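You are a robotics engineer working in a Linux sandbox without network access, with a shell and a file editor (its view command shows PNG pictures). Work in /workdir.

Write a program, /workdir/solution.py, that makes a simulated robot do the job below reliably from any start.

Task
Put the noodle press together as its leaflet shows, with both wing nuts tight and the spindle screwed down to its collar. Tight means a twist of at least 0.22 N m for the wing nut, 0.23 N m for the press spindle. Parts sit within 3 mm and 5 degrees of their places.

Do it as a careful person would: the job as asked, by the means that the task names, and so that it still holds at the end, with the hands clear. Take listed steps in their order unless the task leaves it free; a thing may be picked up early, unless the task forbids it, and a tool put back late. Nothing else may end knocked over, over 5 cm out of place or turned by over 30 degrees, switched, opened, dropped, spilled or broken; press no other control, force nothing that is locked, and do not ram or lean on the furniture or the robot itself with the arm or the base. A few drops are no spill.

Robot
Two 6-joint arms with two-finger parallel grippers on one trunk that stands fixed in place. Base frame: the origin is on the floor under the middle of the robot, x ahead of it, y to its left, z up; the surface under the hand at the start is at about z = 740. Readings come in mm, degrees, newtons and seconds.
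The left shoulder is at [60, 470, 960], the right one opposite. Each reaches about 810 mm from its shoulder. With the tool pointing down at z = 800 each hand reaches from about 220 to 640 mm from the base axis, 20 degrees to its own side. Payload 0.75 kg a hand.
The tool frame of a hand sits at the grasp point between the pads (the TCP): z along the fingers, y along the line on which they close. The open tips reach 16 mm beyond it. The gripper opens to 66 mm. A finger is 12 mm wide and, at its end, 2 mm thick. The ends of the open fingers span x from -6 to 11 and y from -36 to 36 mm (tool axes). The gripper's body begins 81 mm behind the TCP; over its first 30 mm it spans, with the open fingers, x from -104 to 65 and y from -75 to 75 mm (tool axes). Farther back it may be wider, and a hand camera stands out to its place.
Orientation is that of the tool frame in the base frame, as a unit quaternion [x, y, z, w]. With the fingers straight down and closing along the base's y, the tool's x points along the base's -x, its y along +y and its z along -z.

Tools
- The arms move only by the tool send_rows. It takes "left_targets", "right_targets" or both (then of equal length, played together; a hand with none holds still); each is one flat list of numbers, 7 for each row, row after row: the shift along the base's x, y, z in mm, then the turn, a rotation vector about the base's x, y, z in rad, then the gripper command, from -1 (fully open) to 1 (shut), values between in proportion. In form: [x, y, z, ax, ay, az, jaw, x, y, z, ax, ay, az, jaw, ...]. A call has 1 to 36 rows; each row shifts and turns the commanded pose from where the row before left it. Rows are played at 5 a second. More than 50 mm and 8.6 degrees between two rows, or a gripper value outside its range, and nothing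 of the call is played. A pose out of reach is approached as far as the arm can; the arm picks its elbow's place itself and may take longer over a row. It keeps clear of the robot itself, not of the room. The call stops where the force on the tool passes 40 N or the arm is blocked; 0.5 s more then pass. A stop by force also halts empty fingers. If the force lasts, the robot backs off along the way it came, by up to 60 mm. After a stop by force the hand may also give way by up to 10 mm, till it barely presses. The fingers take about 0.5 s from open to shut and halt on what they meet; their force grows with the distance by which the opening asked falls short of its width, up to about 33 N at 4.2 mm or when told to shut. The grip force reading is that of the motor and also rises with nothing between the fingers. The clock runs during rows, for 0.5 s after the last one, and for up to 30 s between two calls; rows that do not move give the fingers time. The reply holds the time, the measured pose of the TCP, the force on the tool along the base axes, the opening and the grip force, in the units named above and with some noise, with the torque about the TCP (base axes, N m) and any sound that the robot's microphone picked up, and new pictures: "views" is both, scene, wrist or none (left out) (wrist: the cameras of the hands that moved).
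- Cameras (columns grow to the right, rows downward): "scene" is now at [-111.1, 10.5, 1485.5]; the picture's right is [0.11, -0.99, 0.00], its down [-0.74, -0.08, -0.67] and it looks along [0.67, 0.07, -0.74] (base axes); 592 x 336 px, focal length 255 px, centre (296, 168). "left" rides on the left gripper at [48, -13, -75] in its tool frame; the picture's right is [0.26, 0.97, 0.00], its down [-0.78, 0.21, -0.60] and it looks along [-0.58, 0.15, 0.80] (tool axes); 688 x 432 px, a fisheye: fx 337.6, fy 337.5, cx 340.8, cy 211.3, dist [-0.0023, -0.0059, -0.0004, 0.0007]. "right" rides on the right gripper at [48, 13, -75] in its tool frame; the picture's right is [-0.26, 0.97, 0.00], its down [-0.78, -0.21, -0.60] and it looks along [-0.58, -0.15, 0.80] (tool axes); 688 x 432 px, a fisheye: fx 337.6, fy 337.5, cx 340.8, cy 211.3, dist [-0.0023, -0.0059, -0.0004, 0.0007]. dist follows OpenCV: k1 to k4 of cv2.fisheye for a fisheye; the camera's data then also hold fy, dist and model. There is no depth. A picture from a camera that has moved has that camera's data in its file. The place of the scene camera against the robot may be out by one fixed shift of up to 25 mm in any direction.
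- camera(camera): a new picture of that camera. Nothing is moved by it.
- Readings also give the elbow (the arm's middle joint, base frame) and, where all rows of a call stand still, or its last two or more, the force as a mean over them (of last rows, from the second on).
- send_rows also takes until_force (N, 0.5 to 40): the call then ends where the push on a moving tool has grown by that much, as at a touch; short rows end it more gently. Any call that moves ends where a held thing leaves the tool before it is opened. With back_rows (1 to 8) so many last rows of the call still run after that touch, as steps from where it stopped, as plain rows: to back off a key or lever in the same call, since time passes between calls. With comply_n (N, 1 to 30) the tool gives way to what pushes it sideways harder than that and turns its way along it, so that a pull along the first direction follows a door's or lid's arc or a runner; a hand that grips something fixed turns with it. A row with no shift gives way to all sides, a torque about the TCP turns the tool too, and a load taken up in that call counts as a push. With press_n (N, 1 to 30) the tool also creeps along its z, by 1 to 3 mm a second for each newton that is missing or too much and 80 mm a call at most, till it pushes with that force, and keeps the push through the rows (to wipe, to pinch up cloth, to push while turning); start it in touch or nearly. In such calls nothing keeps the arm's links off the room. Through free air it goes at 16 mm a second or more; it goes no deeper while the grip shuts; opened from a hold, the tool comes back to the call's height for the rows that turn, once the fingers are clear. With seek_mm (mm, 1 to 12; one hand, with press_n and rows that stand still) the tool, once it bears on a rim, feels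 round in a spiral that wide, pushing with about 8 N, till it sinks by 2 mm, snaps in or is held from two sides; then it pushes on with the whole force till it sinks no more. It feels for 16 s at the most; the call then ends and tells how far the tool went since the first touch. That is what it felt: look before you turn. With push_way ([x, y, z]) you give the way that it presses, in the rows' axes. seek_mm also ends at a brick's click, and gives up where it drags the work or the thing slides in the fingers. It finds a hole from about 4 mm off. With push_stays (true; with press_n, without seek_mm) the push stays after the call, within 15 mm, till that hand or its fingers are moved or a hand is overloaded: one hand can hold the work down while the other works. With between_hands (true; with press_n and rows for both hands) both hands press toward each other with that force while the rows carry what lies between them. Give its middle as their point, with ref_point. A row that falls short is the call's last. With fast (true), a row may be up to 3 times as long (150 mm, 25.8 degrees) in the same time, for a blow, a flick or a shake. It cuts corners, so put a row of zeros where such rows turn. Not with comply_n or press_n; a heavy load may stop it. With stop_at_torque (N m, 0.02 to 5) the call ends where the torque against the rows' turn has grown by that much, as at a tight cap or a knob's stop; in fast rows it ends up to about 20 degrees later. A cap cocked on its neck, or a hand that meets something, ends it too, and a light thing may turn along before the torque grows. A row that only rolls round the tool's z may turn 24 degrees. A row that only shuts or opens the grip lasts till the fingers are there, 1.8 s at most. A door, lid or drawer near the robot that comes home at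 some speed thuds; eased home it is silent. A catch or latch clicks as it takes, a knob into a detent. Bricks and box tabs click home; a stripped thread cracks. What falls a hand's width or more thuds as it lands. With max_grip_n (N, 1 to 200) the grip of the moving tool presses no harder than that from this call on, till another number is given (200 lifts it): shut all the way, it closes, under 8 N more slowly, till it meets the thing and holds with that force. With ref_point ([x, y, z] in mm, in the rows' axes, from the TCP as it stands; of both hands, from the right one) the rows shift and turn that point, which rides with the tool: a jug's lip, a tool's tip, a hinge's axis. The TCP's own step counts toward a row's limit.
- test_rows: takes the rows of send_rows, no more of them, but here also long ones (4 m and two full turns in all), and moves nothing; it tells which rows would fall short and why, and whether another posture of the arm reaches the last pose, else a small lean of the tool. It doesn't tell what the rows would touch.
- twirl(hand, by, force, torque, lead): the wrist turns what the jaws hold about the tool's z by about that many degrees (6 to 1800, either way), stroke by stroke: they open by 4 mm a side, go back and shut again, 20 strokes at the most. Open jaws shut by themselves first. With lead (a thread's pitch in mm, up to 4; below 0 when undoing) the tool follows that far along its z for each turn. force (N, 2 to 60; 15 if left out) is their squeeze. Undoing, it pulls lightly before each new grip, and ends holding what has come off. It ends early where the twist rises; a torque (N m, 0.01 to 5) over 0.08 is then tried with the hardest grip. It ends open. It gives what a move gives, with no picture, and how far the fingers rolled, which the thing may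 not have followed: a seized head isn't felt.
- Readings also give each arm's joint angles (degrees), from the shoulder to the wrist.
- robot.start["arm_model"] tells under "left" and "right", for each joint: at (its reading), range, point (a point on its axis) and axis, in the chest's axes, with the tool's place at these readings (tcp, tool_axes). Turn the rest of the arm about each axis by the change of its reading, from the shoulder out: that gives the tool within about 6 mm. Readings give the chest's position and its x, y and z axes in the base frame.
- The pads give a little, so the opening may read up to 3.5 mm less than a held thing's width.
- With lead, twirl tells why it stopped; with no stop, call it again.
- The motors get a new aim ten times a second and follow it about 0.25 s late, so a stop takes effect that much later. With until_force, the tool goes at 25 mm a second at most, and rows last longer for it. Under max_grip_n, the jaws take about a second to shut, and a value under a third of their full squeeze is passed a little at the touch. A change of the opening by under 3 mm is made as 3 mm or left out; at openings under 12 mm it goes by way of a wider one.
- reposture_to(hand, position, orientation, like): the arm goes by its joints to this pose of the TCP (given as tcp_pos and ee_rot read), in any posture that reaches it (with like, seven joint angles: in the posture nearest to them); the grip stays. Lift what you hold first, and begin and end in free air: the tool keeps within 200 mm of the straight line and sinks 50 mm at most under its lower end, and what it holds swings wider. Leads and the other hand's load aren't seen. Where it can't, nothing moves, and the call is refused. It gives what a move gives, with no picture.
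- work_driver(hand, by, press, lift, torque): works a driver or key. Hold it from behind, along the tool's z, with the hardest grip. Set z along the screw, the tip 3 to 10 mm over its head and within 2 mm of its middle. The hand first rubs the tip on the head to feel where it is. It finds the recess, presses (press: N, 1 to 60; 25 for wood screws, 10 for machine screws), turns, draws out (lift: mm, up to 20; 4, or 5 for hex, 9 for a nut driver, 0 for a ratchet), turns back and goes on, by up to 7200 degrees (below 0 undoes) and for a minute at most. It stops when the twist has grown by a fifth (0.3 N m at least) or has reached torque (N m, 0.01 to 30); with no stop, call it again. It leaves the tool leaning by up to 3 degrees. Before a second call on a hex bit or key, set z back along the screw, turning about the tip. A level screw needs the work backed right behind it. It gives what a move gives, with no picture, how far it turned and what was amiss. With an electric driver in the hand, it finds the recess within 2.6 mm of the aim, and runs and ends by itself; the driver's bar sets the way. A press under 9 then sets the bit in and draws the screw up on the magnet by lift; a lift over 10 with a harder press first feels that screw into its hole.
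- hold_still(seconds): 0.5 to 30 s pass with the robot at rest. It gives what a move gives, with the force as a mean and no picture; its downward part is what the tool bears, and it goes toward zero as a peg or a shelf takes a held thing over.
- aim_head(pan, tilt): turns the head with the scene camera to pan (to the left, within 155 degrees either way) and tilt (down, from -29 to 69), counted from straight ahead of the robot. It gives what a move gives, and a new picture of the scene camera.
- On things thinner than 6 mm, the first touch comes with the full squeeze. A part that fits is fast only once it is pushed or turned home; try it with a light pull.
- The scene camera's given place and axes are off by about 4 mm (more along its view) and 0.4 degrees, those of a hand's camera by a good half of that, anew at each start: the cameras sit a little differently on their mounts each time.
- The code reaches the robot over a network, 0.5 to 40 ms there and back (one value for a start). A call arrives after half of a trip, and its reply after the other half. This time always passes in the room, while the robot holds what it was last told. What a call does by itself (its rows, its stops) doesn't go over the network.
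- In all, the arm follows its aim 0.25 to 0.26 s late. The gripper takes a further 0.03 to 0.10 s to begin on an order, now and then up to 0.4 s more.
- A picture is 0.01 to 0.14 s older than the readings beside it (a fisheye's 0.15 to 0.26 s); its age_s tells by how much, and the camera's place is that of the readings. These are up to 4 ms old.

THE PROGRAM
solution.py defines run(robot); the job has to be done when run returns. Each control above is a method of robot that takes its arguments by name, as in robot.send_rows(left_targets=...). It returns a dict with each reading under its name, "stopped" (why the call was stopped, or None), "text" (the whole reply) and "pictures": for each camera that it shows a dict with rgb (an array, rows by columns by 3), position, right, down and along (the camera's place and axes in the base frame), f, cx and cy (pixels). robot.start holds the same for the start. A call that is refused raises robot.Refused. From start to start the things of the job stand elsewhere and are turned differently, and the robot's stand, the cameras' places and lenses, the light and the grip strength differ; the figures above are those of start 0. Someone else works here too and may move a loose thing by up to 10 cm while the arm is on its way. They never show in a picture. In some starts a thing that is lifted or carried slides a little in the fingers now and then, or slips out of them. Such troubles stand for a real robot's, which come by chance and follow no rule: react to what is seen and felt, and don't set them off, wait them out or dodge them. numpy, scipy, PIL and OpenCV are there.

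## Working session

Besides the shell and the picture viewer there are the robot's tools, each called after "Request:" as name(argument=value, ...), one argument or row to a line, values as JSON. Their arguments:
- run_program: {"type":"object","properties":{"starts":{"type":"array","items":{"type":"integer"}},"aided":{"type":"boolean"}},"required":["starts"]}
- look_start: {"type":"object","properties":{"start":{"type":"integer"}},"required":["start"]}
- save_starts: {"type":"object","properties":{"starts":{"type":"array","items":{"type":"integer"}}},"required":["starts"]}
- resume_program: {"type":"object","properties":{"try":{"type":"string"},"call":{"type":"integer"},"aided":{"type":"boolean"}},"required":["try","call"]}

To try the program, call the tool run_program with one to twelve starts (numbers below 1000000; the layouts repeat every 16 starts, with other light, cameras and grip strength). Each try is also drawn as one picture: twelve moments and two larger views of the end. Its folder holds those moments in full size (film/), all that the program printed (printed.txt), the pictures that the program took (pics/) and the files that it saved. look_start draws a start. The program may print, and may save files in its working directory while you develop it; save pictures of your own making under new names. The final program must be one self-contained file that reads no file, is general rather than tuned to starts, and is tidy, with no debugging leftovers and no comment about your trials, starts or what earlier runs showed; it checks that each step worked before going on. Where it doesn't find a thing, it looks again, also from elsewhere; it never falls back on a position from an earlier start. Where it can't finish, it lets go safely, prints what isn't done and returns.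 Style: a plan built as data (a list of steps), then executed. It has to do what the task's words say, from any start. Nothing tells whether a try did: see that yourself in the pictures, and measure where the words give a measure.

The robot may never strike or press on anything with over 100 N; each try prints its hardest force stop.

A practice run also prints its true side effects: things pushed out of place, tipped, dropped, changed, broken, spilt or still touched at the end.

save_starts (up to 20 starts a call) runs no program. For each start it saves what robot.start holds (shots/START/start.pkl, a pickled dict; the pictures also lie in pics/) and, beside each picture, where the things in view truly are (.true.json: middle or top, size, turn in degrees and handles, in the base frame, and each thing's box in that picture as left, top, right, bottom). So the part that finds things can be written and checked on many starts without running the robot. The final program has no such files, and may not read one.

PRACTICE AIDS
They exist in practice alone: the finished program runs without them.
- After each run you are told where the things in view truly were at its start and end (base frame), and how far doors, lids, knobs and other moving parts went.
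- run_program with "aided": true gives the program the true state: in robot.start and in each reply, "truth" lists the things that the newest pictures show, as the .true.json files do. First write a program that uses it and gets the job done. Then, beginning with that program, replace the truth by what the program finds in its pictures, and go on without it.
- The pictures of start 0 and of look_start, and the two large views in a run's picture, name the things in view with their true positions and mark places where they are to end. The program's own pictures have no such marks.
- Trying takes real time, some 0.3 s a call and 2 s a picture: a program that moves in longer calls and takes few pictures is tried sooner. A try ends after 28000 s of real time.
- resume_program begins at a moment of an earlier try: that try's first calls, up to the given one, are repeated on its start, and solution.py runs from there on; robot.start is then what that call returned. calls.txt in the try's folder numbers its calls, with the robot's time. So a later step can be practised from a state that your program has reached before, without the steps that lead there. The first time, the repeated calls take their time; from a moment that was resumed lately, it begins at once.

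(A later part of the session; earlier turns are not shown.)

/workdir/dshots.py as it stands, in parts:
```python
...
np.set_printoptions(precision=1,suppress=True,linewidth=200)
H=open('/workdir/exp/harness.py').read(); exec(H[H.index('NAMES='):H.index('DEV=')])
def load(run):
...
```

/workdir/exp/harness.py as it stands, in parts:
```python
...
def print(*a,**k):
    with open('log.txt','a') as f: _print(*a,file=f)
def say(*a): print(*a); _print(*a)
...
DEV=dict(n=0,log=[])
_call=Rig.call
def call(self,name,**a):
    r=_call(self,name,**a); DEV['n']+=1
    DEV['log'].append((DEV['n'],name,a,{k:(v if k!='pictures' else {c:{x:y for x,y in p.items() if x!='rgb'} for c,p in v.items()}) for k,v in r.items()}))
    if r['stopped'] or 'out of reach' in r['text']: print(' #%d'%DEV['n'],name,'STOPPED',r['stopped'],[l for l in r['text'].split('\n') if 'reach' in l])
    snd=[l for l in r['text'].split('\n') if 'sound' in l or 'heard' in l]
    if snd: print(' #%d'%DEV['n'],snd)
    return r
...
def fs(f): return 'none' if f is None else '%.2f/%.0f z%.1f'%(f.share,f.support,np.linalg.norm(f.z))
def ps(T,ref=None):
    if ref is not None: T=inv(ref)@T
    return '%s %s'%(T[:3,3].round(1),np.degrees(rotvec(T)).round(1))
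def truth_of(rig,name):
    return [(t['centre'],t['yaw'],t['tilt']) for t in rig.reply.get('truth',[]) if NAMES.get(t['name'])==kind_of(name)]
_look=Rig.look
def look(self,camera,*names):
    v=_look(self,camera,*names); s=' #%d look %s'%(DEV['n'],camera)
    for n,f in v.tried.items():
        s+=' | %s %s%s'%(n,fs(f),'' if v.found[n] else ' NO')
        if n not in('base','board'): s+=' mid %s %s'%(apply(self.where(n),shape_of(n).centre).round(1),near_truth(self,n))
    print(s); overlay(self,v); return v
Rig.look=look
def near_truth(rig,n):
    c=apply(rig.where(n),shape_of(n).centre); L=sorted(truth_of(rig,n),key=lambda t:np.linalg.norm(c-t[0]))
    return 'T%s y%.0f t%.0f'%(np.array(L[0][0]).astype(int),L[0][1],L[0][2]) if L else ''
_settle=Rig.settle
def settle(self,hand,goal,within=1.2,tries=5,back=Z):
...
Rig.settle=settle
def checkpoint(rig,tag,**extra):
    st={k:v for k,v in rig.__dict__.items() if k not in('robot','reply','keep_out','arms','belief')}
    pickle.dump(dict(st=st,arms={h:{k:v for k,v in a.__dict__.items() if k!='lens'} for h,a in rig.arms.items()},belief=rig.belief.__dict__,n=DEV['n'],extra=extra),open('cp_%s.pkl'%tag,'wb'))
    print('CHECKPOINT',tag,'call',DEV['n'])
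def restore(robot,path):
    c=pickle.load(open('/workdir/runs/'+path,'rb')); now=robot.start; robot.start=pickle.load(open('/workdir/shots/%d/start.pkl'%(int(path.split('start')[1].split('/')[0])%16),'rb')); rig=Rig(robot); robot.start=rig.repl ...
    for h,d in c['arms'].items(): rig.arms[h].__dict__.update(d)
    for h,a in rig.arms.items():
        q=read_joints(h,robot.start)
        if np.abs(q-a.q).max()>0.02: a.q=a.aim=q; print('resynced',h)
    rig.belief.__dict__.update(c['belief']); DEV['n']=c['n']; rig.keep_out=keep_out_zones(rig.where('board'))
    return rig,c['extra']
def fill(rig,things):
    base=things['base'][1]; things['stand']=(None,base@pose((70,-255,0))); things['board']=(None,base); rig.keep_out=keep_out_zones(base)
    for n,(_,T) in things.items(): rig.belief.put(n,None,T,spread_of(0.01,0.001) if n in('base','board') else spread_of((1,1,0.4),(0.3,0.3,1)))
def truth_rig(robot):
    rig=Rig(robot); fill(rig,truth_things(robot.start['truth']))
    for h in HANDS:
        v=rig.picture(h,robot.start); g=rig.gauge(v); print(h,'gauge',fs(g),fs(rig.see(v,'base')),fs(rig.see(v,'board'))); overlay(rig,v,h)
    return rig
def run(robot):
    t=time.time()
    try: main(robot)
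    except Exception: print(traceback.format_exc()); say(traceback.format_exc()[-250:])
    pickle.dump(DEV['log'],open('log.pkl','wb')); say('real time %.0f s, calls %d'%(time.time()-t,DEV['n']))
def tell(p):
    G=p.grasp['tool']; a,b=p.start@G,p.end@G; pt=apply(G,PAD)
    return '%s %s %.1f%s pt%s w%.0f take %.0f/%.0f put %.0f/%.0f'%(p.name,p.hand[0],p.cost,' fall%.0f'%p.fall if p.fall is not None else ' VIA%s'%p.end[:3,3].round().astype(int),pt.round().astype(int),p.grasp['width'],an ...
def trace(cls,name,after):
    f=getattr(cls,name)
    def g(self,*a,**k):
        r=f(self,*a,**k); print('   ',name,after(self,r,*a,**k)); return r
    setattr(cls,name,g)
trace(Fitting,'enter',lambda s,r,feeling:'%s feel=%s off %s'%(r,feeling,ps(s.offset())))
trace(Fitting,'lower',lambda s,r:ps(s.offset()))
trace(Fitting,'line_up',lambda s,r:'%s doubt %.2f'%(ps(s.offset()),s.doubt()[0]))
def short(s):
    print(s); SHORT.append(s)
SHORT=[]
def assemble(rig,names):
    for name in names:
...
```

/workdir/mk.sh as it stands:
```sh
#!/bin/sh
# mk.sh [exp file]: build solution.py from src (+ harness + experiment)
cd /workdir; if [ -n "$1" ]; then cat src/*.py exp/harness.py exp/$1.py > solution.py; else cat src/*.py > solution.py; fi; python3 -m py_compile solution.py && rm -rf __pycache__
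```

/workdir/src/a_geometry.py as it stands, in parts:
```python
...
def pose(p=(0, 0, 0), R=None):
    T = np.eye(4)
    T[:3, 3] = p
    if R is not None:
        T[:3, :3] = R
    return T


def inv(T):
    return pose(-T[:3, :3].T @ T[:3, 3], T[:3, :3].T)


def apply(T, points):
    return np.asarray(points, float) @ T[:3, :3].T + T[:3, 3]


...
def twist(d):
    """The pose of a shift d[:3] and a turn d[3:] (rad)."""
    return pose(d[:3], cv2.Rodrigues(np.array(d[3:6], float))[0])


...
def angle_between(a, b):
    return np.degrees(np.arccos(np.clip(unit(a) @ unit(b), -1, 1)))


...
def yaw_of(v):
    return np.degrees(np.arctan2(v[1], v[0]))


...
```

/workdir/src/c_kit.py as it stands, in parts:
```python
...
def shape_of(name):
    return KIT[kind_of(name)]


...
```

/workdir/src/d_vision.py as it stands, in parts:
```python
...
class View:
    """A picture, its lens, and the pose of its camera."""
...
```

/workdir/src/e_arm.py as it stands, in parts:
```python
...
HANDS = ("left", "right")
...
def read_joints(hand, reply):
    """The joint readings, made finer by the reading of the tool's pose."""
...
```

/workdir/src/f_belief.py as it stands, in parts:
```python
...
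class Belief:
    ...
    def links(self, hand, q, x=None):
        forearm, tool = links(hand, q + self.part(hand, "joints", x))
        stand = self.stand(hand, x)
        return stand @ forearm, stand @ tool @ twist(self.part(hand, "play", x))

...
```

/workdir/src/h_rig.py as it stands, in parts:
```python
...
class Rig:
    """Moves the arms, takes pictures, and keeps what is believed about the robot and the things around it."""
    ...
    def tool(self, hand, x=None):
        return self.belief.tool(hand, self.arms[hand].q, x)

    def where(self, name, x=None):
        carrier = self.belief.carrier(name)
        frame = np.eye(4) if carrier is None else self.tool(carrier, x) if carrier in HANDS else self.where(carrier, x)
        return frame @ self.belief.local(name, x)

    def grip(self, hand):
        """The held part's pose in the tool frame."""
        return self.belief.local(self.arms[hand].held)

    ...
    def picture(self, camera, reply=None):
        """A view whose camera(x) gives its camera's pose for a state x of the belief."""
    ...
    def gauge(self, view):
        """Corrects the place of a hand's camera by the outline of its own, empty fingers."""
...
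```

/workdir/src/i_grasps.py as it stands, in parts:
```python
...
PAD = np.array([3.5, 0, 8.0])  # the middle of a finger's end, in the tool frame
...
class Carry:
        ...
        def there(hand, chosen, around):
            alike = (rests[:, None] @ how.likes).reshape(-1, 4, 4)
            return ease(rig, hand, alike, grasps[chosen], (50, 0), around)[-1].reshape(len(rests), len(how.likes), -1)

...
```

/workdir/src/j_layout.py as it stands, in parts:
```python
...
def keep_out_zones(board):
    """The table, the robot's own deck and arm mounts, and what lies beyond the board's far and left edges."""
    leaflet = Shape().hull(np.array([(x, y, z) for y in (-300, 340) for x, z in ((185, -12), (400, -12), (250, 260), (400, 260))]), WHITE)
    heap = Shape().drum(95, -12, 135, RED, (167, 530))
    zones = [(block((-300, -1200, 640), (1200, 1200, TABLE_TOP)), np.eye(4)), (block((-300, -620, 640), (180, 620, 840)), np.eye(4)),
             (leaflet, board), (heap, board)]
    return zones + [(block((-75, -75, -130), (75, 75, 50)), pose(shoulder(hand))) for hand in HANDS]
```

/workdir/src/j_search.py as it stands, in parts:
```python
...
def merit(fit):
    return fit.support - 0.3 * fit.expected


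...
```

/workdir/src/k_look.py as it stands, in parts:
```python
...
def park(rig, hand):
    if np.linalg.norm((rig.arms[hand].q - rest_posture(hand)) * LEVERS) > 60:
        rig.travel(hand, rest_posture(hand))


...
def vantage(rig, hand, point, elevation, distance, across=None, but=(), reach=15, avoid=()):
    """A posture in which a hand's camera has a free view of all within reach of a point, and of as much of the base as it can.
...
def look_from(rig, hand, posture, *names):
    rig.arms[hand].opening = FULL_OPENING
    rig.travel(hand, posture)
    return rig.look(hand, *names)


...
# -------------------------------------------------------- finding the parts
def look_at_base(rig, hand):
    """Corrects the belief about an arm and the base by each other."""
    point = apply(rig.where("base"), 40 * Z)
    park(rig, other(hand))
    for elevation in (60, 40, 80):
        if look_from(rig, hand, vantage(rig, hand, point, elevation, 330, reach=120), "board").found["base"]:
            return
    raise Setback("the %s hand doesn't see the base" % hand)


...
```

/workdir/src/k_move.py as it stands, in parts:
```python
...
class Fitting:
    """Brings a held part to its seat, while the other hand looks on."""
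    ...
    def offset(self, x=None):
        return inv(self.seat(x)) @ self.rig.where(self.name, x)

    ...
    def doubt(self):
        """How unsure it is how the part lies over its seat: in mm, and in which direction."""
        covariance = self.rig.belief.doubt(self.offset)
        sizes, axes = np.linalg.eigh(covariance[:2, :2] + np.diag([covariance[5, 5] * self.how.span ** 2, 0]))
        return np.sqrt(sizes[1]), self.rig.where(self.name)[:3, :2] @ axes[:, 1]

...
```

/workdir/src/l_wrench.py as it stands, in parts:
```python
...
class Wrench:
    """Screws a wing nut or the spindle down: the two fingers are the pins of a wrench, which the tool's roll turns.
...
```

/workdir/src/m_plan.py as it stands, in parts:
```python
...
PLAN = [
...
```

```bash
    # clear, back: the opening and the retreat that free them for the way back; wings: the part's axis that they push on;
    # pitch and travel: of the thread; step: degrees for each row
    KINDS = {"nut": dict(grip=12.5, depth=4.5, pins=29, clear=66, back=0, wings=0, pitch=1.25, travel=7, step=7.2),
             "spindle": dict(grip=73, depth=19, pins=42, clear=42, back=46, wings=1, pitch=1.5, travel=6, step=4)}
    END, SWEEP, LIMIT = 125, 250, 170  # rolls: where a stroke ends, how long it is, and how far the wrist may go
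    TIGHT = 0.38  # N m over the twist that it runs with; some of it is lost between fingers and wings

    def __init__(self, rig, name):
        self.rig, self.name = rig, name
        self.__dict__.update(self.KINDS[kind_of(name)])
        self.home = SEATS[name][2] - self.travel
        self.height = min(rig.belief.local(name)[2, 3], SEATS[name][2])
        self.running = []  # the twist at the end of each free stroke
        cost, self.hand, self.lean = min(self.stances(), key=lambda stance: stance[0])
        if not np.isfinite(cost):
            raise Setback("the %s is out of reach" % name)
        self.arm = rig.arms[self.hand]

    def point(self, height=None):
        return apply(self.rig.where("base"), (*SEATS[self.name][:2], (height or self.height) + self.grip))

    def postures(self, hand, lean, point, back, rolls):
        q = self.rig.belief.joints(hand, pose(point, lean) @ pose((self.depth - 16.3 - back) * Z))
        return np.array([np.r_[q[:5], np.radians(roll)] for roll in rolls])

    def stances(self):
        """(cost, hand, the tool's lean) for all ways to stand over the part."""
        rig, rolls = self.rig, np.linspace(-self.END, self.END, 11)
        bodies = rig.keep_out + rig.bodies([self.name])
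        for hand in HANDS:
            out = unit((self.point() - shoulder(hand)) * [1, 1, 0])
            for tilt in range(0, 40, 2):
                lean = rot(np.cross(out, Z), tilt) @ np.c_[-out, np.cross(Z, out), -Z]
                q = np.vstack([self.postures(hand, lean, self.point(height), 0, rolls) for height in (self.home, self.height)])
                room = hand_clearance(*rig.belief.links(hand, q), self.clear, bodies).min()
                yield strain(q).max() + (tilt / 15) ** 2 + np.exp(-max(room, -3) / 3), hand, lean

    def posture(self, roll, back=0.0):
        return self.postures(self.hand, self.lean, self.point(), back, [roll])[0]

    def tool(self, roll, back=0.0):
        return self.rig.belief.tool(self.hand, self.posture(roll, back))

    def rolled(self):
        return np.degrees(self.arm.aim[5])

    def twist(self):
        return -np.array(self.rig.reply[self.hand + "_wrist_torque"]) @ self.rig.tool(self.hand)[:3, 2]

    def roll(self, to, step, **options):
        rolls = np.linspace(self.rolled(), to, 1 + max(1, int(np.ceil(abs(to - self.rolled()) / step))))[1:]
        return self.rig.play(self.hand, [np.r_[self.arm.aim[:5], np.radians(roll)] for roll in rolls], touching=True, **options)

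    def across(self):
        """The roll at which the fingers stand on either side of the part's wings."""
        wings = self.rig.where(self.name)[:3, self.wings]
        return min(range(-165, 15, 5), key=lambda roll: abs(self.tool(roll)[:3, 1] @ wings))

    def approach(self):
        rig, hand = self.rig, self.hand
        self.arm.opening = self.clear
        go(rig, hand, self.tool(self.across(), self.back + 30), [self.tool(roll) for roll in np.linspace(-self.END, self.END, 7)])
        rig.belief.loosen(self.name, "pose", spread_of((0.3, 0.3, 0.5), (0.3, 0.3, 10)))
        rig.look(hand, self.name)
        roll = self.across()
        rig.settle(hand, self.tool(roll, self.back + 4), 1.5, 3)
        rig.glide(hand, self.tool(roll, self.back), 3.0)

    def engage(self):
        """Brings the pins between the wings. Small corrections are not made against the joints' friction, which would overshoot."""
        rig, arm = self.rig, self.arm
        if self.back:
            rig.glide(self.hand, self.tool(self.rolled()), 12.0, touching=True)
        arm.aim, arm.side, arm.opening = self.posture(self.rolled()), np.zeros(6), self.pins
        rig.play(self.hand, [], still=2)
        return arm.width < self.pins + 4 and np.linalg.norm(difference(rig.tool(self.hand), self.tool(self.rolled()))[:3]) < 9

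    def release(self):
        """Takes the pins off the wings."""
        arm = self.arm
        if self.back:
            self.roll(self.rolled() - 30, 15)
            self.rig.glide(self.hand, self.tool(self.rolled(), self.back), 14.0, touching=True)
        else:
            self.roll(self.rolled() - 12, 12)
            arm.opening = self.clear
            self.rig.play(self.hand, [], still=1)
        arm.side = np.zeros(6)

    def stroke(self):
        """Turns the part as far as the wrist goes. True if it became tight on the way."""
        while not self.roll(self.END, self.step, stop_at_torque=0.13):
            free = np.clip(np.median(self.running or [0.15]), 0.08, 0.25)
            self.arm.aim = self.posture(self.rolled())
            for count in range(60):
                if self.rolled() > self.LIMIT:
                    return False
                self.roll(self.rolled() + 1.3, 2)
                if self.twist() > free + self.TIGHT:
                    return True
                if count > 5 and self.twist() < free + 0.08:
                    break
            if self.rolled() > self.END:
                return False
        self.running.append(self.twist())
        return False

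    def leave(self):
        self.rig.glide(self.hand, self.tool(self.rolled(), self.back + 40), 12.0)

    def run(self):
        self.approach()
        tight = False
        for _ in range(int(2 * self.travel / self.pitch) + 6):
            engaged = self.engage()
            tight = engaged and self.stroke()
            start = max(self.rolled() - self.SWEEP, -self.LIMIT)
            self.release()
            if tight or not engaged:
                break
            self.height = max(self.height - self.pitch / 2, self.home)
            self.roll(start, 20)
            self.arm.bias[:5] += 0.3 * (self.arm.aim - self.arm.q)[:5]
        self.leave()
        jolted(self.rig)
        if not tight:
            raise Setback("the %s didn't become tight" % self.name)


def screw(rig, name):
    """Puts a nut or the spindle on its thread, screws it tight, and sees that it is all the way down."""
    fit(rig, name)
    wrench = Wrench(rig, name)
    wrench.run()
    offset = seen_in_seat(rig, name)
    if offset is None or offset[2, 3] > 2.5 - wrench.travel:
        raise Setback("the %s is tight, but not down" % name)
EOF
cat > src/m_plan.py <<'EOF'


# -------------------------------------------------------------------- the job
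PLAN = [
    ("find the press", find_press),
    ("find the parts", survey),
    ("fetch parts that will be hard to reach", fetch_early),
    ("slide the cradle plate down the rods", fit, "cradle"),
    ("set the die in the cradle, cup up", fit, "die"),
    ("stand the barrel in the die", fit, "barrel"),
    ("drop the piston into the barrel, seat up", fit, "piston"),
    ("put the first sleeve on its rod", fit, "sleeve left"),
    ("put the second sleeve on its rod", fit, "sleeve right"),
    ("lay the cross bar on the sleeves", fit, "bar"),
    ("screw the first wing nut tight", screw, "nut left"),
    ("screw the second wing nut tight", screw, "nut right"),
    ("screw the spindle down to its collar", screw, "spindle"),
]
TRIES = 6


def stand_clear(rig):
    """Puts down what the hands hold, and parks them."""
    for hand, arm in rig.arms.items():
        if rig.clearance(hand)(arm.q[None])[0] < 5:
            if not arm.held and arm.opening < 1:
                rig.fingers(hand, 25)
            rise_by(rig, hand, 40)
    for hand, arm in rig.arms.items():
        if arm.held:
            park(rig, other(hand))
            put_away(rig, hand)
    for hand in HANDS:
        park(rig, hand)


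def recover(rig):
    """Starts afresh after a setback, with empty hands and a new look at the press."""
    stand_clear(rig)
    if "base" in rig.belief.anchors:
        jolted(rig, 6)
        look_at_base(rig, call_nearer_hand(rig, rig.middle("base")))


def perform(rig, task, action, *arguments):
    """True if a step was done, at the first try or at a later one."""
    for attempt in range(TRIES):
        try:
            if attempt:
                recover(rig)
            action(rig, *arguments)
            return True
        except (Setback, rig.robot.Refused) as setback:
            print("Setback at '%s': %s." % (task, setback))
    return False


def run(robot):
    rig = Rig(robot)
    to_do = list(PLAN)
    while to_do and perform(rig, *to_do[0]):
        print("Done: %s." % to_do.pop(0)[0])
    for task, *_ in to_do:
        print("NOT done: %s." % task)
    if not perform(rig, "stand clear", stand_clear):
        print("NOT done: stand clear.")
EOF
python3 - <<'EOF'
s=open('/workdir/src/a_geometry.py').read()
s=s.replace("import numpy as np\nimport cv2\n","from itertools import islice\n\nimport cv2\nimport numpy as np\n")
open('/workdir/src/a_geometry.py','w').write(s)
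s=open('/workdir/src/h_rig.py').read()
s=s.replace('''    def clearance(self, hand, opening=None, bodies=None):''','''    def obstacles(self, hand):
        return self.keep_out + self.bodies([self.arms[hand].held]) + self.arm_bodies(other(hand))

    def clearance(self, hand, opening=None, bodies=None):''')
s=s.replace('''        arm = self.arms[hand]
        bodies = bodies or self.keep_out + self.bodies([arm.held]) + self.arm_bodies(other(hand))
''','''        arm, bodies = self.arms[hand], bodies or self.obstacles(hand)
''')
open('/workdir/src/h_rig.py','w').write(s)
s=open('/workdir/src/k_look.py').read()
s=s.replace("rig.gauge(rig.picture(hand, rig.robot.start if rig.reply is rig.robot.start else None))","rig.gauge(rig.picture(hand))")
s=s.replace("    views, across = [], None\n    for point in points:","    views = []\n    for point in points:").replace("78, 320, across, reach=140","78, 320, reach=140")
open('/workdir/src/k_look.py','w').write(s)
EOF
./mk.sh && echo ok
```

```text
ok
```

```bash
cd /workdir && python3 - <<'EOF'
s=open('/workdir/src/k_look.py').read()
s=s.replace('''        if look_from(rig, hand, vantage(rig, hand, point, elevation, 330, reach=120), "board").found["base"]:
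            return
''','''        view = look_from(rig, hand, vantage(rig, hand, point, elevation, 330, reach=120), "board")
        if view.found["base"]:
            return view
''')
s=s.replace("        park(rig, hand)\n        rig.gauge(rig.picture(hand))\n","        park(rig, hand)\n")
s=s.replace("        look_at_base(rig, hand)\n    rig.belief.fix","        rig.gauge(look_at_base(rig, hand))\n    rig.belief.fix")
open('/workdir/src/k_look.py','w').write(s)
EOF
cp exp/harness.py old/harness_ctx7.py
python3 - <<'EOF'
s=open('/workdir/exp/harness.py').read()
head=s[:s.index("def checkpoint(")]
head=head.replace("""    r=_call(self,name,**a); DEV['n']+=1
""","""    r=_call(self,name,**a); DEV['n']+=1
    if r.get('truth'): DEV['truth']=r['truth']
""").replace("for t in rig.reply.get('truth',[])","for t in DEV.get('truth',[])")
head=head.replace("""    v=_look(self,camera,*names); s=""","""    v=_look(self,camera,*names); DEV['n']+=camera=='scene'; keep(self,v); s=""")
head=head.replace("s+=' mid %s %s'%(apply(self.where(n),shape_of(n).centre).round(1),near_truth(self,n))","s+=' '+near_truth(self,n)")
old=head[head.index("def near_truth"):head.index("_settle=Rig.settle")]
head=head.replace(old,'''def world(rig):
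    """shift from belief world to true world"""
    b=[t for t in DEV.get('truth',[]) if t['name']=='noodle press board']
    if b: DEV['board']=np.array(b[0]['centre'],float)+6*Z
    return pose(DEV['board'])@inv(rig.where('board')) if 'board' in DEV else np.eye(4)
def near_truth(rig,n):
    if n not in rig.belief.anchors: return 'lost'
    T=world(rig)@rig.where(n); c=apply(T,shape_of(n).centre); L=sorted(truth_of(rig,n),key=lambda t:np.linalg.norm(c-t[0]))
    return 'at%s t%.0f'%(c.round().astype(int),angle_between(T[:3,2],Z))+(' err%s y%.0f t%.0f'%((c-L[0][0]).round(1),L[0][1],L[0][2]) if L else '')
''')
tail='''def checkpoint(rig,tag,**extra):
    st={k:v for k,v in rig.__dict__.items() if k not in('robot','reply','keep_out','arms','belief')}
    pickle.dump(dict(st=st,arms={h:a.__dict__ for h,a in rig.arms.items()} if 0 else {h:{k:v for k,v in a.__dict__.items() if k!='lens'} for h,a in rig.arms.items()},lens={h:a.lens.__dict__ for h,a in rig.arms.items()},belief=rig.belief.__dict__,n=DEV['n'],board=DEV.get('board'),extra=extra),open('cp_%s.pkl'%tag,'wb'))
    print('CHECKPOINT',tag,'call',DEV['n'],'clock',rig.reply['clock'])
def restore(robot,path):
    c=pickle.load(open('/workdir/runs/'+path,'rb')); now=robot.start; robot.start=pickle.load(open('/workdir/shots/0/start.pkl','rb')); rig=Rig(robot); robot.start=rig.reply=now; rig.__dict__.update(c['st'])
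    for h,d in c['arms'].items(): rig.arms[h].__dict__.update(d); rig.arms[h].lens.__dict__.update(c['lens'][h])
    for h,a in rig.arms.items():
        q=read_joints(h,robot.start)
        if np.abs(q-a.q).max()>0.02: a.q=a.aim=q; say('RESYNCED',h)
    rig.belief.__dict__.update(c['belief']); DEV['n']=c['n']; rig.keep_out=keep_out_zones(rig.where('board'))
    if c.get('board') is not None: DEV['board']=c['board']
    return rig,c['extra']
def tell(p):
    G=p.grasp['tool']; a,b=p.start@G,p.end@G; pt=apply(G,PAD)
    return '%s %s %.1f%s pt%s w%.0f take %.0f/%.0f put %.0f/%.0f'%(p.name,p.hand[0],p.cost,' fall%.0f'%p.fall if p.fall is not None else ' VIA%s'%p.end[:3,3].round().astype(int),pt.round().astype(int),p.grasp['width'],angle_between(a[:3,2],-Z),yaw_of(-a[:3,2]),angle_between(b[:3,2],-Z),yaw_of(-b[:3,2]))
def trace(cls,name,after):
    f=getattr(cls,name) if cls else globals()[name]
    def g(*a,**k):
        t=time.process_time(); r=f(*a,**k); t=time.process_time()-t; print('   ',name,after(r,*a,**k),'(%.0fs)'%t if t>3 else ''); return r
    setattr(cls,name,g) if cls else globals().__setitem__(name,g)
trace(Fitting,'enter',lambda r,s,feeling:'%s feel=%s off %s'%(r,feeling,ps(s.offset())))
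trace(Fitting,'lower',lambda r,s:ps(s.offset()))
trace(Fitting,'line_up',lambda r,s:'%s doubt %.2f'%(ps(s.offset()),s.doubt()[0]))
trace(Rig,'gauge',lambda r,s,v:fs(r))
trace(None,'plan_carry',lambda r,*a:'PLAN '+tell(r))
trace(None,'take',lambda r,rig,p:'width %.1f grip off %s'%(rig.arms[p.hand].width,ps(rig.grip(p.hand)@p.grasp['tool'])))
trace(None,'hunt',lambda r,v,n,*a,**k:n+' '+' '.join('%.0f/%.2f%s'%(merit(f),f.share,f.pose[:3,3].round().astype(int)) for f in r[:1]+r[-1:]))
trace(None,'lay',lambda r,rig,n,T:n+' '+near_truth(rig,n)+' dz%.1f'%(rig.where(n)[2,3]-T[2,3]))
trace(None,'examine',lambda r,rig,n,p:'%s %s'%(n,r))
trace(None,'seen_in_seat',lambda r,rig,n:'%s %s %s'%(n,None if r is None else ps(r),near_truth(rig,n)))
trace(None,'easiest',lambda r,rig,n,b:'%s %.1f'%(n,r))
def wstate(W):
    rig,h=W.rig,W.hand; arm=W.arm
    return 'roll %.1f tq %.2f w%.0f tool %s F%s'%(np.degrees(arm.q[5]),W.twist(),arm.width,(rig.tool(h)[:3,3]-W.tool(np.degrees(arm.q[5]))[:3,3]).round(1),np.round(rig.reply[h+'_contact_force']))
trace(Wrench,'approach',lambda r,W:'%s tilt %.0f %s'%(W.hand,angle_between(W.lean[:,2],-Z),wstate(W)))
trace(Wrench,'engage',lambda r,W:'%s %s'%(r,wstate(W)))
_roll=Wrench.roll
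def roll(W,to,step,**o):
    r=_roll(W,to,step,**o)
    if o or step<3: print('      roll',r,wstate(W))
    return r
Wrench.roll=roll
SHOTS=[]
def keep(rig,view):
    raw=dict(view.raw,rgb=cv2.imencode('.png',np.asarray(view.raw['rgb']))[1]) if 0 else {k:v for k,v in view.raw.items() if k!='rgb'}
    SHOTS.append(dict(n=DEV['n'],owner=view.owner,picture=raw,pose=view.pose,truth=DEV.get('truth'),world=world(rig),arms={h:(rig.belief.links(h,a.q),a.width) for h,a in rig.arms.items()},things={n:rig.where(n) for n in rig.belief.anchors}))
_vinit=View.__init__
def vinit(self,picture): _vinit(self,picture); self.raw=picture
View.__init__=vinit
def tr(rig):
    h=[h for h in HANDS if rig.arms[h].held]
    return '%s F%s'%(ps(rig.where(rig.arms[h[0]].held),rig.where('base')),np.round(rig.reply[h[0]+'_contact_force'])) if h else ''
_lower=Fitting.lower
def lower(self):
    g,s=Rig.glide,Rig.stir
    def glide(r,h,goal,*a,**k):
        z=(inv(r.where('base'))@goal@r.grip(h))[2,3]; x=g(r,h,goal,*a,**k); print('      glide to %.0f'%z,tr(r)); return x
    def stir(r,h,*a,**k):
        s(r,h,*a,**k); print('      stir',a,tr(r))
    Rig.glide,Rig.stir=glide,stir
    try: return _lower(self)
    finally: Rig.glide,Rig.stir=g,s
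Fitting.lower=lower
def steps(rig,first=0,last=len(PLAN),skip=()):
    line=[]
    for k in range(first,last):
        if k in skip: continue
        task,action,*a=PLAN[k]; action=globals()[action.__name__] if action.__name__ in globals() else action
        c0,t0=rig.reply['clock'],time.time(); DEV['fails']=0
        def act(rig,*a):
            try: action(rig,*a)
            except Setback as e: DEV['fails']+=1; say(' [%d #%d %s]'%(k,DEV['n'],e)); raise
        print('=== STEP',k,task); ok=perform(rig,task,act,*a)
        line.append('%d:%.0f'%(k,rig.reply['clock']-c0)); print('=== END',k,ok,'%.0f s sim %.0f real'%(rig.reply['clock']-c0,time.time()-t0))
        pickle.dump(SHOTS,open('shots.pkl','wb'))
        if not ok: say('FAILED at step',k); break
        checkpoint(rig,'%02d'%(k+1))
    say('sim s by step',' '.join(line)); perform(rig,'clear',stand_clear)
def run(robot):
    t=time.time()
    try: main(robot)
    except Exception: print(traceback.format_exc()); say(traceback.format_exc()[-350:])
    pickle.dump(SHOTS,open('shots.pkl','wb')); pickle.dump(DEV['log'],open('log.pkl','wb')); say('real %.0f s, cpu %.0f, calls %d'%(time.time()-t,time.process_time(),DEV['n']))
'''
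open('/workdir/exp/harness.py','w').write(head+tail)
EOF
cat > exp/f1.py <<'EOF'
def main(robot): steps(Rig(robot),0,3)
EOF
./mk.sh f1
```

```text
(no output)
```

Request:
run_program(
  starts=[13,14],
  aided=true,
)

```text
start 13: the program ran to its end; ended at 79 s after 23 calls; force stops 0; side effects: none; picture: runs/033_start13/film.png
truly, at the start (base frame, mm): cradle plate middle [392.0, 340.0, 759.0], turned -90.0 degrees; noodle die middle [617.0, 261.0, 764.0], turned -11.0 degrees; press barrel middle [583.0, 398.0, 789.0], turned 29.0 degrees; piston middle [509.0, 497.0, 769.0], turned 48.0 degrees; spacer sleeve middle [577.0, -107.0, 807.0], turned -90.0 degrees; spacer sleeve middle [577.0, -157.0, 807.0], turned -90.0 degrees; cross bar middle [482.0, 340.0, 760.0], turned -90.0 degrees; wing nut middle [348.0, -55.0, 761.0], turned -55.0 degrees; press spindle middle [577.0, -215.0, 803.0], turned 0.0 degrees; press base middle [507.0, 90.0, 857.0], turned -90.0 degrees; noodle press board middle [507.0, 90.0, 746.0], turned -90.0 degrees
truly, at the end (base frame, mm): cradle plate middle [392.0, 340.0, 759.0], turned -90.0 degrees; noodle die middle [617.0, 261.0, 764.0], turned -11.0 degrees; press barrel middle [583.0, 398.0, 789.0], turned 29.0 degrees; piston middle [509.0, 497.0, 769.0], turned 48.0 degrees; spacer sleeve middle [577.0, -107.0, 807.0], turned -90.0 degrees; spacer sleeve middle [577.0, -157.0, 807.0], turned -90.0 degrees; cross bar middle [482.0, 340.0, 760.0], turned -90.0 degrees; wing nut middle [629.0, -276.0, 761.0], turned -154.0 degrees; wing nut middle [348.0, -55.0, 761.0], turned -55.0 degrees; press spindle middle [577.0, -215.0, 803.0], turned 0.0 degrees
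sim s by step 0:21 1:58 2:0
real 160 s, cpu 92, calls 23

start 14: the program ran to its end; ended at 78 s after 23 calls; force stops 0; side effects: none; picture: runs/033_start14/film.png
truly, at the start (base frame, mm): cradle plate middle [385.0, 322.0, 759.0], turned -85.0 degrees; noodle die middle [326.0, 77.0, 760.0], turned -17.0 degrees; press barrel middle [531.0, 398.0, 777.0], turned -179.0 degrees; piston middle [622.0, 334.0, 781.0], turned 162.0 degrees; spacer sleeve middle [577.0, -207.0, 807.0], turned -90.0 degrees; spacer sleeve middle [577.0, -257.0, 807.0], turned -90.0 degrees; cross bar middle [554.0, 266.0, 760.0], turned 81.0 degrees; wing nut middle [460.0, -389.0, 750.0], turned 97.0 degrees; wing nut middle [399.0, -45.0, 761.0], turned -86.0 degrees; press spindle middle [577.0, -315.0, 803.0], turned 0.0 degrees; press base middle [507.0, -10.0, 857.0], turned -90.0 degrees; noodle press board middle [507.0, -10.0, 746.0], turned -90.0 degrees; drying stand middle [577.0, -265.0, 775.0], turned -90.0 degrees
truly, at the end (base frame, mm): cradle plate middle [385.0, 322.0, 759.0], turned -85.0 degrees; noodle die middle [326.0, 77.0, 760.0], turned -17.0 degrees; press barrel middle [531.0, 398.0, 777.0], turned -179.0 degrees; piston middle [622.0, 334.0, 781.0], turned 162.0 degrees; spacer sleeve middle [577.0, -207.0, 807.0], turned -90.0 degrees; spacer sleeve middle [577.0, -257.0, 807.0], turned -90.0 degrees; cross bar middle [554.0, 266.0, 760.0], turned 81.0 degrees; wing nut middle [460.0, -389.0, 750.0], turned 97.0 degrees; wing nut middle [399.0, -45.0, 761.0], turned -86.0 degrees; press spindle middle [577.0, -315.0, 803.0], turned 0.0 degrees; drying stand middle [577.0, -265.0, 775.0], turned -90.0 degrees
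sim s by step 0:21 1:56 2:0
real 164 s, cpu 98, calls 23
```

```bash
cd /workdir; cut -c1-170 runs/033_start13/log.txt; echo; grep -v look runs/033_start14/log.txt | cut -c1-150; tail -2 runs/033_start13/calls.txt | cut -c1-100
```

```text
=== STEP 0 find the press
    hunt base 35/0.65[534 106 752] 30/0.60[535 106 752] 
 #5 look left | base 0.62/270 z1.4 | board 0.55/43 z0.8
    gauge 0.90/174 z2.1 
 #8 look right | base 0.58/151 z1.7 | board 0.67/59 z1.0
    gauge 0.82/148 z2.1 
=== END 0 True 21 s sim 18 real
CHECKPOINT 01 call 8 clock 21.4
=== STEP 1 find the parts
 #11 look left | base 0.66/167 z1.0 | board 0.70/93 z0.9
 #13 look left | base 0.60/248 z0.7 | board 0.78/80 z1.0
 #16 look left | base 0.50/207 z0.8 | board 0.66/45 z0.4
 #19 look right | base 0.67/192 z1.3 | board 0.72/72 z0.9
 #21 look right | base 0.48/186 z1.6 | board 0.54/42 z0.8
 #23 look scene | base 0.70/69 z0.2 | board 0.64/49 z0.4
    hunt stand 108/0.53[ 582 -162  750] -31/0.22[ 623 -204  751] (7s)
    lay stand at[ 578 -167  775] t0 dz2.5 
    hunt bar 314/0.77[483 345 750] -129/0.10[ 539 -107  767] (11s)
    lay bar at[482 340 760] t0 err[ 0.  -0.3  0.2] y-90 t0 dz2.0 
    hunt cradle 576/0.84[393 344 750] -291/0.10[614 260 750] (15s)
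    lay cradle at[392 340 759] t0 err[-0.3 -0.2  0.1] y-90 t0 dz2.2 
    hunt die 186/0.60[619 266 750] 53/0.39[618 263 758] (5s)
    lay die at[618 261 764] t0 err[ 0.5 -0.1  0.1] y-11 t0 dz1.7 
    hunt barrel 123/0.77[584 403 750] -81/0.09[ 554 -161  786] (16s)
    lay barrel at[583 398 790] t0 err[ 0.4 -0.4  0.7] y29 t0 dz2.2 
    hunt piston 74/0.67[509 502 739] -75/0.08[590  91 773] (14s)
    lay piston at[509 497 769] t0 err[ 0.2 -0.   0. ] y48 t0 dz1.0 
    hunt nut left 11/0.37[ 639 -283  761] -29/0.09[252 473 748] (9s)
    lay nut left at[ 630 -278  761] t91 err[ 0.5 -2.   0. ] y-154 t90 dz0.2 
    hunt nut right 11/0.38[361 -46 760] -29/0.09[252 473 748] (9s)
    lay nut right at[348 -56 761] t89 err[-0.3 -0.8  0.3] y-55 t90 dz1.2 
=== END 1 True 58 s sim 140 real
CHECKPOINT 02 call 23 clock 79.1
=== STEP 2 fetch parts that will be hard to reach
    easiest die 0.1 
    easiest die 0.1 
    easiest barrel 0.1 
    easiest barrel 0.1 
    easiest piston 0.1 
    easiest piston 0.1 
    easiest bar 0.3 
    easiest bar 0.3 
    easiest nut left 1.2 
    easiest nut left 1.2 
    easiest nut right 2.0 
    easiest nut right 2.0 
=== END 2 True 0 s sim 1 real
CHECKPOINT 03 call 23 clock 79.1
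sim s by step 0:21 1:58 2:0
real 160 s, cpu 92, calls 23

=== STEP 0 find the press
    hunt base 33/0.60[539  -6 752] 31/0.59[540  -6 752] 
    gauge 0.74/134 z1.1 
    gauge 0.76/132 z1.1 
=== END 0 True 21 s sim 18 real
CHECKPOINT 01 call 8 clock 21.3
=== STEP 1 find the parts
    hunt stand 53/0.42[ 579 -261  750] -75/0.10[263 201 740] (8s)
    lay stand at[ 578 -265  775] t0 err[ 0.8 -0.2  0.1] y-90 t0 dz1.7 
    hunt bar 308/0.74[548 271 750] -171/0.13[551  50 788] (12s)
    lay bar at[554 267 760] t0 err[0.3 0.8 0.2] y81 t0 dz2.0 
    hunt cradle 575/0.83[377 325 749] -166/0.17[597 -22 750] (14s)
    lay cradle at[384 324 759] t0 err[-1.3  1.7  0. ] y-85 t0 dz2.7 
    hunt die 68/0.50[327  78 747] -41/0.18[271 312 753] (4s)
    lay die at[325  77 760] t25 err[-0.6  0.3  0.3] y-17 t25 dz2.2 
    hunt barrel 136/0.71[524 404 739] -110/0.09[586  67 775] (17s)
    lay barrel at[532 400 778] t0 err[0.8 2.3 0.7] y-179 t0 dz0.7 
    hunt piston 71/0.69[616 341 753] -71/0.08[ 430 -103  792] (13s)
    lay piston at[623 336 781] t0 err[0.8 2.2 0.2] y162 t0 dz-0.5 
    hunt nut left 22/0.38[409 -42 761] -26/0.10[244 401 749] (12s)
    lay nut left at[400 -44 761] t90 err[0.7 0.9 0.1] y-86 t90 dz0.2 
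    hunt nut right 15/0.37[ 451 -389  748] -42/0.13[ 544 -191  771] (11s)
    lay nut right at[ 460 -390  750] t90 err[-0.2 -1.5  0.3] y97 t88 dz2.0 
=== END 1 True 56 s sim 144 real
CHECKPOINT 02 call 23 clock 77.6
=== STEP 2 fetch parts that will be hard to reach
    easiest die 0.1 
    easiest die 0.1 
    easiest barrel 0.1 
    easiest barrel 0.1 
    easiest piston 0.1 
    easiest piston 0.1 
    easiest bar 0.3 
    easiest bar 0.3 
    easiest nut left 1.2 
    easiest nut left 1.2 
    easiest nut right 1.5 
    easiest nut right 1.5 
=== END 2 True 0 s sim 2 real
CHECKPOINT 03 call 23 clock 77.6
sim s by step 0:21 1:56 2:0
real 164 s, cpu 98, calls 23
22 79.1 s send_rows
23 79.1 s camera
```

```bash
cd /workdir && cat > exp/full.py <<'EOF'
def main(robot): steps(Rig(robot))
EOF
./mk.sh full
```

```text
(no output)
```

Request:
run_program(
  starts=[13,14,11,10],
  aided=true,
)

```text
start 13: the program ran to its end; ended at 2784 s after 927 calls; force stops 0; side effects: none; picture: runs/034_start13/film.png
truly, at the start (base frame, mm): cradle plate middle [392.0, 340.0, 759.0], turned -90.0 degrees; noodle die middle [617.0, 261.0, 764.0], turned -11.0 degrees; press barrel middle [583.0, 398.0, 789.0], turned 29.0 degrees; piston middle [509.0, 497.0, 769.0], turned 48.0 degrees; spacer sleeve middle [577.0, -107.0, 807.0], turned -90.0 degrees; spacer sleeve middle [577.0, -157.0, 807.0], turned -90.0 degrees; cross bar middle [482.0, 340.0, 760.0], turned -90.0 degrees; wing nut middle [348.0, -55.0, 761.0], turned -55.0 degrees; press spindle middle [577.0, -215.0, 803.0], turned 0.0 degrees; press base middle [507.0, 90.0, 857.0], turned -90.0 degrees; noodle press board middle [507.0, 90.0, 746.0], turned -90.0 degrees
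truly, at the end (base frame, mm): cradle plate middle [508.0, 90.0, 834.0], turned 90.0 degrees; noodle die middle [507.0, 91.0, 845.0], turned -71.0 degrees; press barrel middle [508.0, 91.0, 881.0], turned -149.0 degrees; piston middle [508.0, 91.0, 872.0], turned -57.0 degrees; spacer sleeve middle [508.0, 161.0, 886.0], turned -130.0 degrees; spacer sleeve middle [508.0, 21.0, 886.0], turned 17.0 degrees; cross bar middle [507.0, 91.0, 939.0], turned -89.0 degrees; wing nut middle [507.0, 21.0, 958.0], turned 82.0 degrees; wing nut middle [507.0, 161.0, 958.0], turned -3.0 degrees; press spindle middle [507.0, 92.0, 959.0], turned 45.0 degrees
 [10 #382 the fingers missed the nut left]
 [10 #424 the fingers missed the nut left]
 [10 #444 the fingers missed the nut left]
 [11 #715 the nut right didn't become tight]
 [11 #766 the nut right didn't become tight]
 [11 #782 the nut right didn't become tight]
 [11 #798 the nut right didn't become tight]
 [12 #891 no free way for the left arm]
 [12 #897 no free way for the left arm]
 [12 #904 no free way for the left arm]
 [12 #911 no free way for the left arm]
 [12 #918 no free way for the left arm]
 [12 #925 no free way for the left arm]
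FAILED at step 12
sim s by step 0:21 1:58 2:0 3:170 4:89 5:130 6:163 7:241 8:123 9:101 10:611 11:735 12:325
real 3632 s, cpu 300, calls 927

start 14: the program ran to its end; ended at 2414 s after 639 calls; force stops 0; side effects: none; picture: runs/034_start14/film.png
truly, at the start (base frame, mm): cradle plate middle [385.0, 322.0, 759.0], turned -85.0 degrees; noodle die middle [326.0, 77.0, 760.0], turned -17.0 degrees; press barrel middle [531.0, 398.0, 777.0], turned -179.0 degrees; piston middle [622.0, 334.0, 781.0], turned 162.0 degrees; spacer sleeve middle [577.0, -207.0, 807.0], turned -90.0 degrees; spacer sleeve middle [577.0, -257.0, 807.0], turned -90.0 degrees; cross bar middle [554.0, 266.0, 760.0], turned 81.0 degrees; wing nut middle [460.0, -389.0, 750.0], turned 97.0 degrees; wing nut middle [399.0, -45.0, 761.0], turned -86.0 degrees; press spindle middle [577.0, -315.0, 803.0], turned 0.0 degrees; press base middle [507.0, -10.0, 857.0], turned -90.0 degrees; noodle press board middle [507.0, -10.0, 746.0], turned -90.0 degrees; drying stand middle [577.0, -265.0, 775.0], turned -90.0 degrees
truly, at the end (base frame, mm): cradle plate middle [506.0, -9.0, 834.0], turned 90.0 degrees; noodle die middle [506.0, -10.0, 845.0], turned 148.0 degrees; press barrel middle [507.0, -11.0, 881.0], turned -129.0 degrees; spacer sleeve middle [507.0, 60.0, 886.0], turned -74.0 degrees; spacer sleeve middle [577.0, -257.0, 807.0], turned -90.0 degrees; cross bar middle [554.0, 266.0, 760.0], turned 81.0 degrees; wing nut middle [460.0, -389.0, 750.0], turned 97.0 degrees; wing nut middle [399.0, -42.0, 760.0], turned -86.0 degrees; press spindle middle [577.0, -315.0, 803.0], turned 0.0 degrees; drying stand middle [577.0, -265.0, 775.0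], turned -90.0 degrees
 [8 #313 there is no way to take the sleeve right]
 [8 #377 the sleeve right is nowhere to be seen]
 [8 #441 there is no way to take the sleeve right]
 [8 #509 the sleeve right is nowhere to be seen]
 [8 #576 there is no way to take the sleeve right]
 [8 #638 there is no way to take the sleeve right]
FAILED at step 8
sim s by step 0:21 1:56 2:0 3:153 4:112 5:114 6:152 7:173 8:1622
real 2565 s, cpu 465, calls 639

start 11: the program ran to its end; ended at 1718 s after 438 calls; force stops 0; side effects: none; picture: runs/034_start11/film.png
truly, at the start (base frame, mm): cradle plate middle [323.0, 373.0, 759.0], turned 95.0 degrees; noodle die middle [304.0, 92.0, 764.0], turned -161.0 degrees; press barrel middle [568.0, 408.0, 789.0], turned -42.0 degrees; piston middle [397.0, 515.0, 760.0], turned -176.0 degrees; spacer sleeve middle [527.0, -107.0, 807.0], turned -90.0 degrees; spacer sleeve middle [527.0, -157.0, 807.0], turned -90.0 degrees; cross bar middle [432.0, 340.0, 760.0], turned -90.0 degrees; wing nut middle [427.0, -45.0, 761.0], turned 176.0 degrees; wing nut middle [281.0, -47.0, 750.0], turned 60.0 degrees; press spindle middle [527.0, -215.0, 803.0], turned 0.0 degrees; press base middle [457.0, 90.0, 857.0], turned -90.0 degrees; noodle press board middle [457.0, 90.0, 746.0], turned -90.0 degrees; drying stand middle [527.0, -165.0, 775.0], turned -90.0 degrees; noodle press leaflet middle [757.0, 39.0, 873.0], turned -86.0 degrees
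truly, at the end (base frame, mm): cradle plate middle [458.0, 90.0, 834.0], turned -90.0 degrees; noodle die middle [458.0, 89.0, 845.0], turned 20.0 degrees; press barrel middle [459.0, 89.0, 881.0], turned 109.0 degrees; piston middle [459.0, 88.0, 872.0], turned -58.0 degrees; spacer sleeve middle [527.0, -107.0, 807.0], turned -90.0 degrees; spacer sleeve middle [527.0, -157.0, 807.0], turned -90.0 degrees; cross bar middle [432.0, 340.0, 760.0], turned -90.0 degrees; wing nut middle [424.0, -45.0, 760.0], turned 176.0 degrees; wing nut middle [281.0, -47.0, 750.0], turned 60.0 degrees; press spindle middle [527.0, -215.0, 803.0], turned 0.0 degrees; drying stand middle [527.0, -165.0, 775.0], turned -90.0 degrees
 [6 #213 there is no way to take the piston]
 [6 #260 the piston is not where it was]
 [6 #296 there is no way to take the piston]
 [6 #360 the piston is nowhere to be seen]
 [6 #393 there is no way to take the piston]
 [6 #437 there is no way to take the piston]
FAILED at step 6
sim s by step 0:19 1:126 2:0 3:144 4:110 5:113 6:1198
real 1980 s, cpu 433, calls 438

start 10: the program ran to its end; ended at 2695 s after 870 calls; force stops 0; side effects: none; picture: runs/034_start10/film.png
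truly, at the start (base frame, mm): cradle plate middle [390.0, 265.0, 759.0], turned -91.0 degrees; noodle die middle [633.0, 8.0, 764.0], turned 62.0 degrees; press barrel middle [622.0, 195.0, 789.0], turned -90.0 degrees; piston middle [507.0, 336.0, 769.0], turned 10.0 degrees; spacer sleeve middle [577.0, -257.0, 807.0], turned -90.0 degrees; spacer sleeve middle [577.0, -307.0, 807.0], turned -90.0 degrees; cross bar middle [482.0, 190.0, 760.0], turned -90.0 degrees; wing nut middle [419.0, -137.0, 761.0], turned -76.0 degrees; wing nut middle [374.0, -289.0, 761.0], turned 121.0 degrees; press spindle middle [577.0, -365.0, 803.0], turned 0.0 degrees; press base middle [507.0, -60.0, 857.0], turned -90.0 degrees; noodle press board middle [507.0, -60.0, 746.0], turned -90.0 degrees
truly, at the end (base frame, mm): cradle plate middle [508.0, -60.0, 834.0], turned -90.0 degrees; noodle die middle [509.0, -60.0, 845.0], turned 134.0 degrees; press barrel middle [508.0, -59.0, 881.0], turned -48.0 degrees; piston middle [507.0, -59.0, 872.0], turned 57.0 degrees; spacer sleeve middle [508.0, 11.0, 886.0], turned -64.0 degrees; spacer sleeve middle [509.0, -130.0, 886.0], turned -167.0 degrees; cross bar middle [507.0, -60.0, 939.0], turned -90.0 degrees; wing nut middle [508.0, 11.0, 958.0], turned 130.0 degrees; wing nut middle [508.0, -129.0, 958.0], turned -46.0 degrees; press spindle middle [507.0, -60.0, 950.0], turned 50.0 degrees; drying stand middle [577.0, -314.0, 775.0], turned -90.0 degrees
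 [9 #299 the bar has slipped out of the fingers]
 [10 #462 the nut left didn't become tight]
 [11 #512 the nut right has slipped out of the fingers]
 [11 #564 the nut right has slipped out of the fingers]
 [11 #588 the fingers missed the nut right]
sim s by step 0:21 1:95 2:69 3:79 4:83 5:111 6:165 7:117 8:140 9:169 10:440 11:702 12:491
real 3704 s, cpu 270, calls 870
```

```bash
cd /workdir
L=runs/034_start11/log.txt; awk '/=== STEP 6/,0' $L | grep -v "look\|settle\|hunt" | head -40 | cut -c1-170; echo; L=runs/034_start14/log.txt; awk '/=== STEP 8/,0' $L | head -30 | cut -c1-170
```

```text
=== STEP 6 drop the piston into the barrel, seat up
    lay piston at[397 515 761] t90 err[0.2 0.5 0.6] y-176 t91 dz1.1 
    examine piston True 
    plan_carry PLAN piston l 0.5 fall42 pt[ 0  0 52] w41 take 40/-87 put 50/-165 
    take width 39.9 grip off [0.2 0.  0.2] [ 0. -0.  0.] 
    line_up [ 0.6 -0.  80.1] [ 0.1 -0.1 -0.1] doubt 0.62 
    enter True feel=False off [ 0.3  0.8 64.8] [ 1.7  0.  -0. ] 
      glide to 138 [  1.   -1.7 138.8] [  0.1  -0.  -74.9] F[ 1. -2.  2.]
    lower [ 0.2 -0.1 47.3] [0.1 0.  0.1] 
    seen_in_seat piston None lost 
    examine piston False (3s)
    lay piston at[472  47 791] t90 err[ 12.9 -39.8 -81.3] y-58 t180 dz0.2 
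    examine piston True (4s)
 [6 #213 there is no way to take the piston]
Setback at 'drop the piston into the barrel, seat up': there is no way to take the piston.
    examine piston False (5s)
    examine piston False (4s)
    examine piston False (4s)
    lay piston at[475  17 798] t76 err[ 16.4 -69.9 -74.5] y-58 t180 dz7.5 
    examine piston True (4s)
    plan_carry PLAN piston r 1.6 fall36 pt[ 0  0 52] w41 take 32/-147 put 60/-165 
 [6 #260 the piston is not where it was]
Setback at 'drop the piston into the barrel, seat up': the piston is not where it was.
    examine piston False (3s)
    lay piston at[473  46 791] t90 err[ 14.  -42.2 -80.8] y-58 t180 dz-0.4 
    examine piston True (4s)
 [6 #296 there is no way to take the piston]
Setback at 'drop the piston into the barrel, seat up': there is no way to take the piston.
    examine piston False (4s)
    examine piston False (3s)
    examine piston False (4s)
    examine piston False 
    examine piston False 
 [6 #360 the piston is nowhere to be seen]
Setback at 'drop the piston into the barrel, seat up': the piston is nowhere to be seen.
    examine piston False (3s)
    lay piston at[424 145 791] t90 err[-34.7  56.6 -81. ] y-58 t180 dz-0.2 
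    examine piston True (4s)
 [6 #393 there is no way to take the piston]
Setback at 'drop the piston into the barrel, seat up': there is no way to take the piston.

=== STEP 8 put the second sleeve on its rod
 #251 look right | base 0.73/169 z0.7 | board 0.71/48 z0.5
 #254 look right | base 0.75/173 z0.7 | board 0.77/39 z0.4
    hunt sleeve right -13/0.24[ 577 -253  760] -13/0.24[ 577 -253  760] 
    examine sleeve right False 
 #256 look right | base 0.72/156 z0.5 | board 0.79/73 z0.9
 #258 look right | base 0.72/155 z0.7 | board 0.76/68 z0.7
 #260 look scene | base 0.68/47 z0.1 | board 0.74/56 z0.3
    hunt sleeve right -2/0.28[ 578 -253  762] -2/0.28[ 578 -253  762] (7s)
 #262 look right | base 0.77/180 z0.5 | board 0.75/49 z0.5
 #265 look right | base 0.76/177 z0.6 | board 0.78/41 z0.4
    hunt sleeve right  
    examine sleeve right False (3s)
 #268 look left | base 0.64/88 z0.8 | board 0.81/102 z0.6
 #270 look left | base 0.75/159 z0.8 | board 0.67/61 z0.7
 #273 look left | base 0.57/156 z0.7 | board 0.69/42 z0.7
 #276 look right | base 0.69/151 z0.7 | board 0.85/83 z0.5
 #278 look right | base 0.70/139 z0.5 | board 0.79/65 z0.7
 #280 look scene | base 0.67/47 z0.1 | board 0.74/56 z0.2
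    hunt sleeve right 11/0.34[ 577 -254  760] -30/0.13[475 -22 782] (17s)
 #283 look right | base 0.75/119 z0.7 | board 0.80/47 z1.6
 #285 look right | base 0.66/127 z0.8 | board 0.39/11 z0.8 NO
    hunt sleeve right -10/0.25[433 -11 754] -16/0.21[430  59 759] 
    examine sleeve right False (3s)
 #289 look right | base 0.72/193 z1.2 | board 0.72/42 z1.1
 #292 look right | base 0.71/154 z2.5 | board 0.72/51 z0.5
    hunt sleeve right 6/0.33[574  -5 751] 6/0.33[574  -5 751] 
    examine sleeve right False (3s)
 #296 look left | base 0.81/93 z0.3 | board 0.80/68 z0.3
 #298 look left | base 0.74/118 z0.6 | board 0.49/48 z0.6
```

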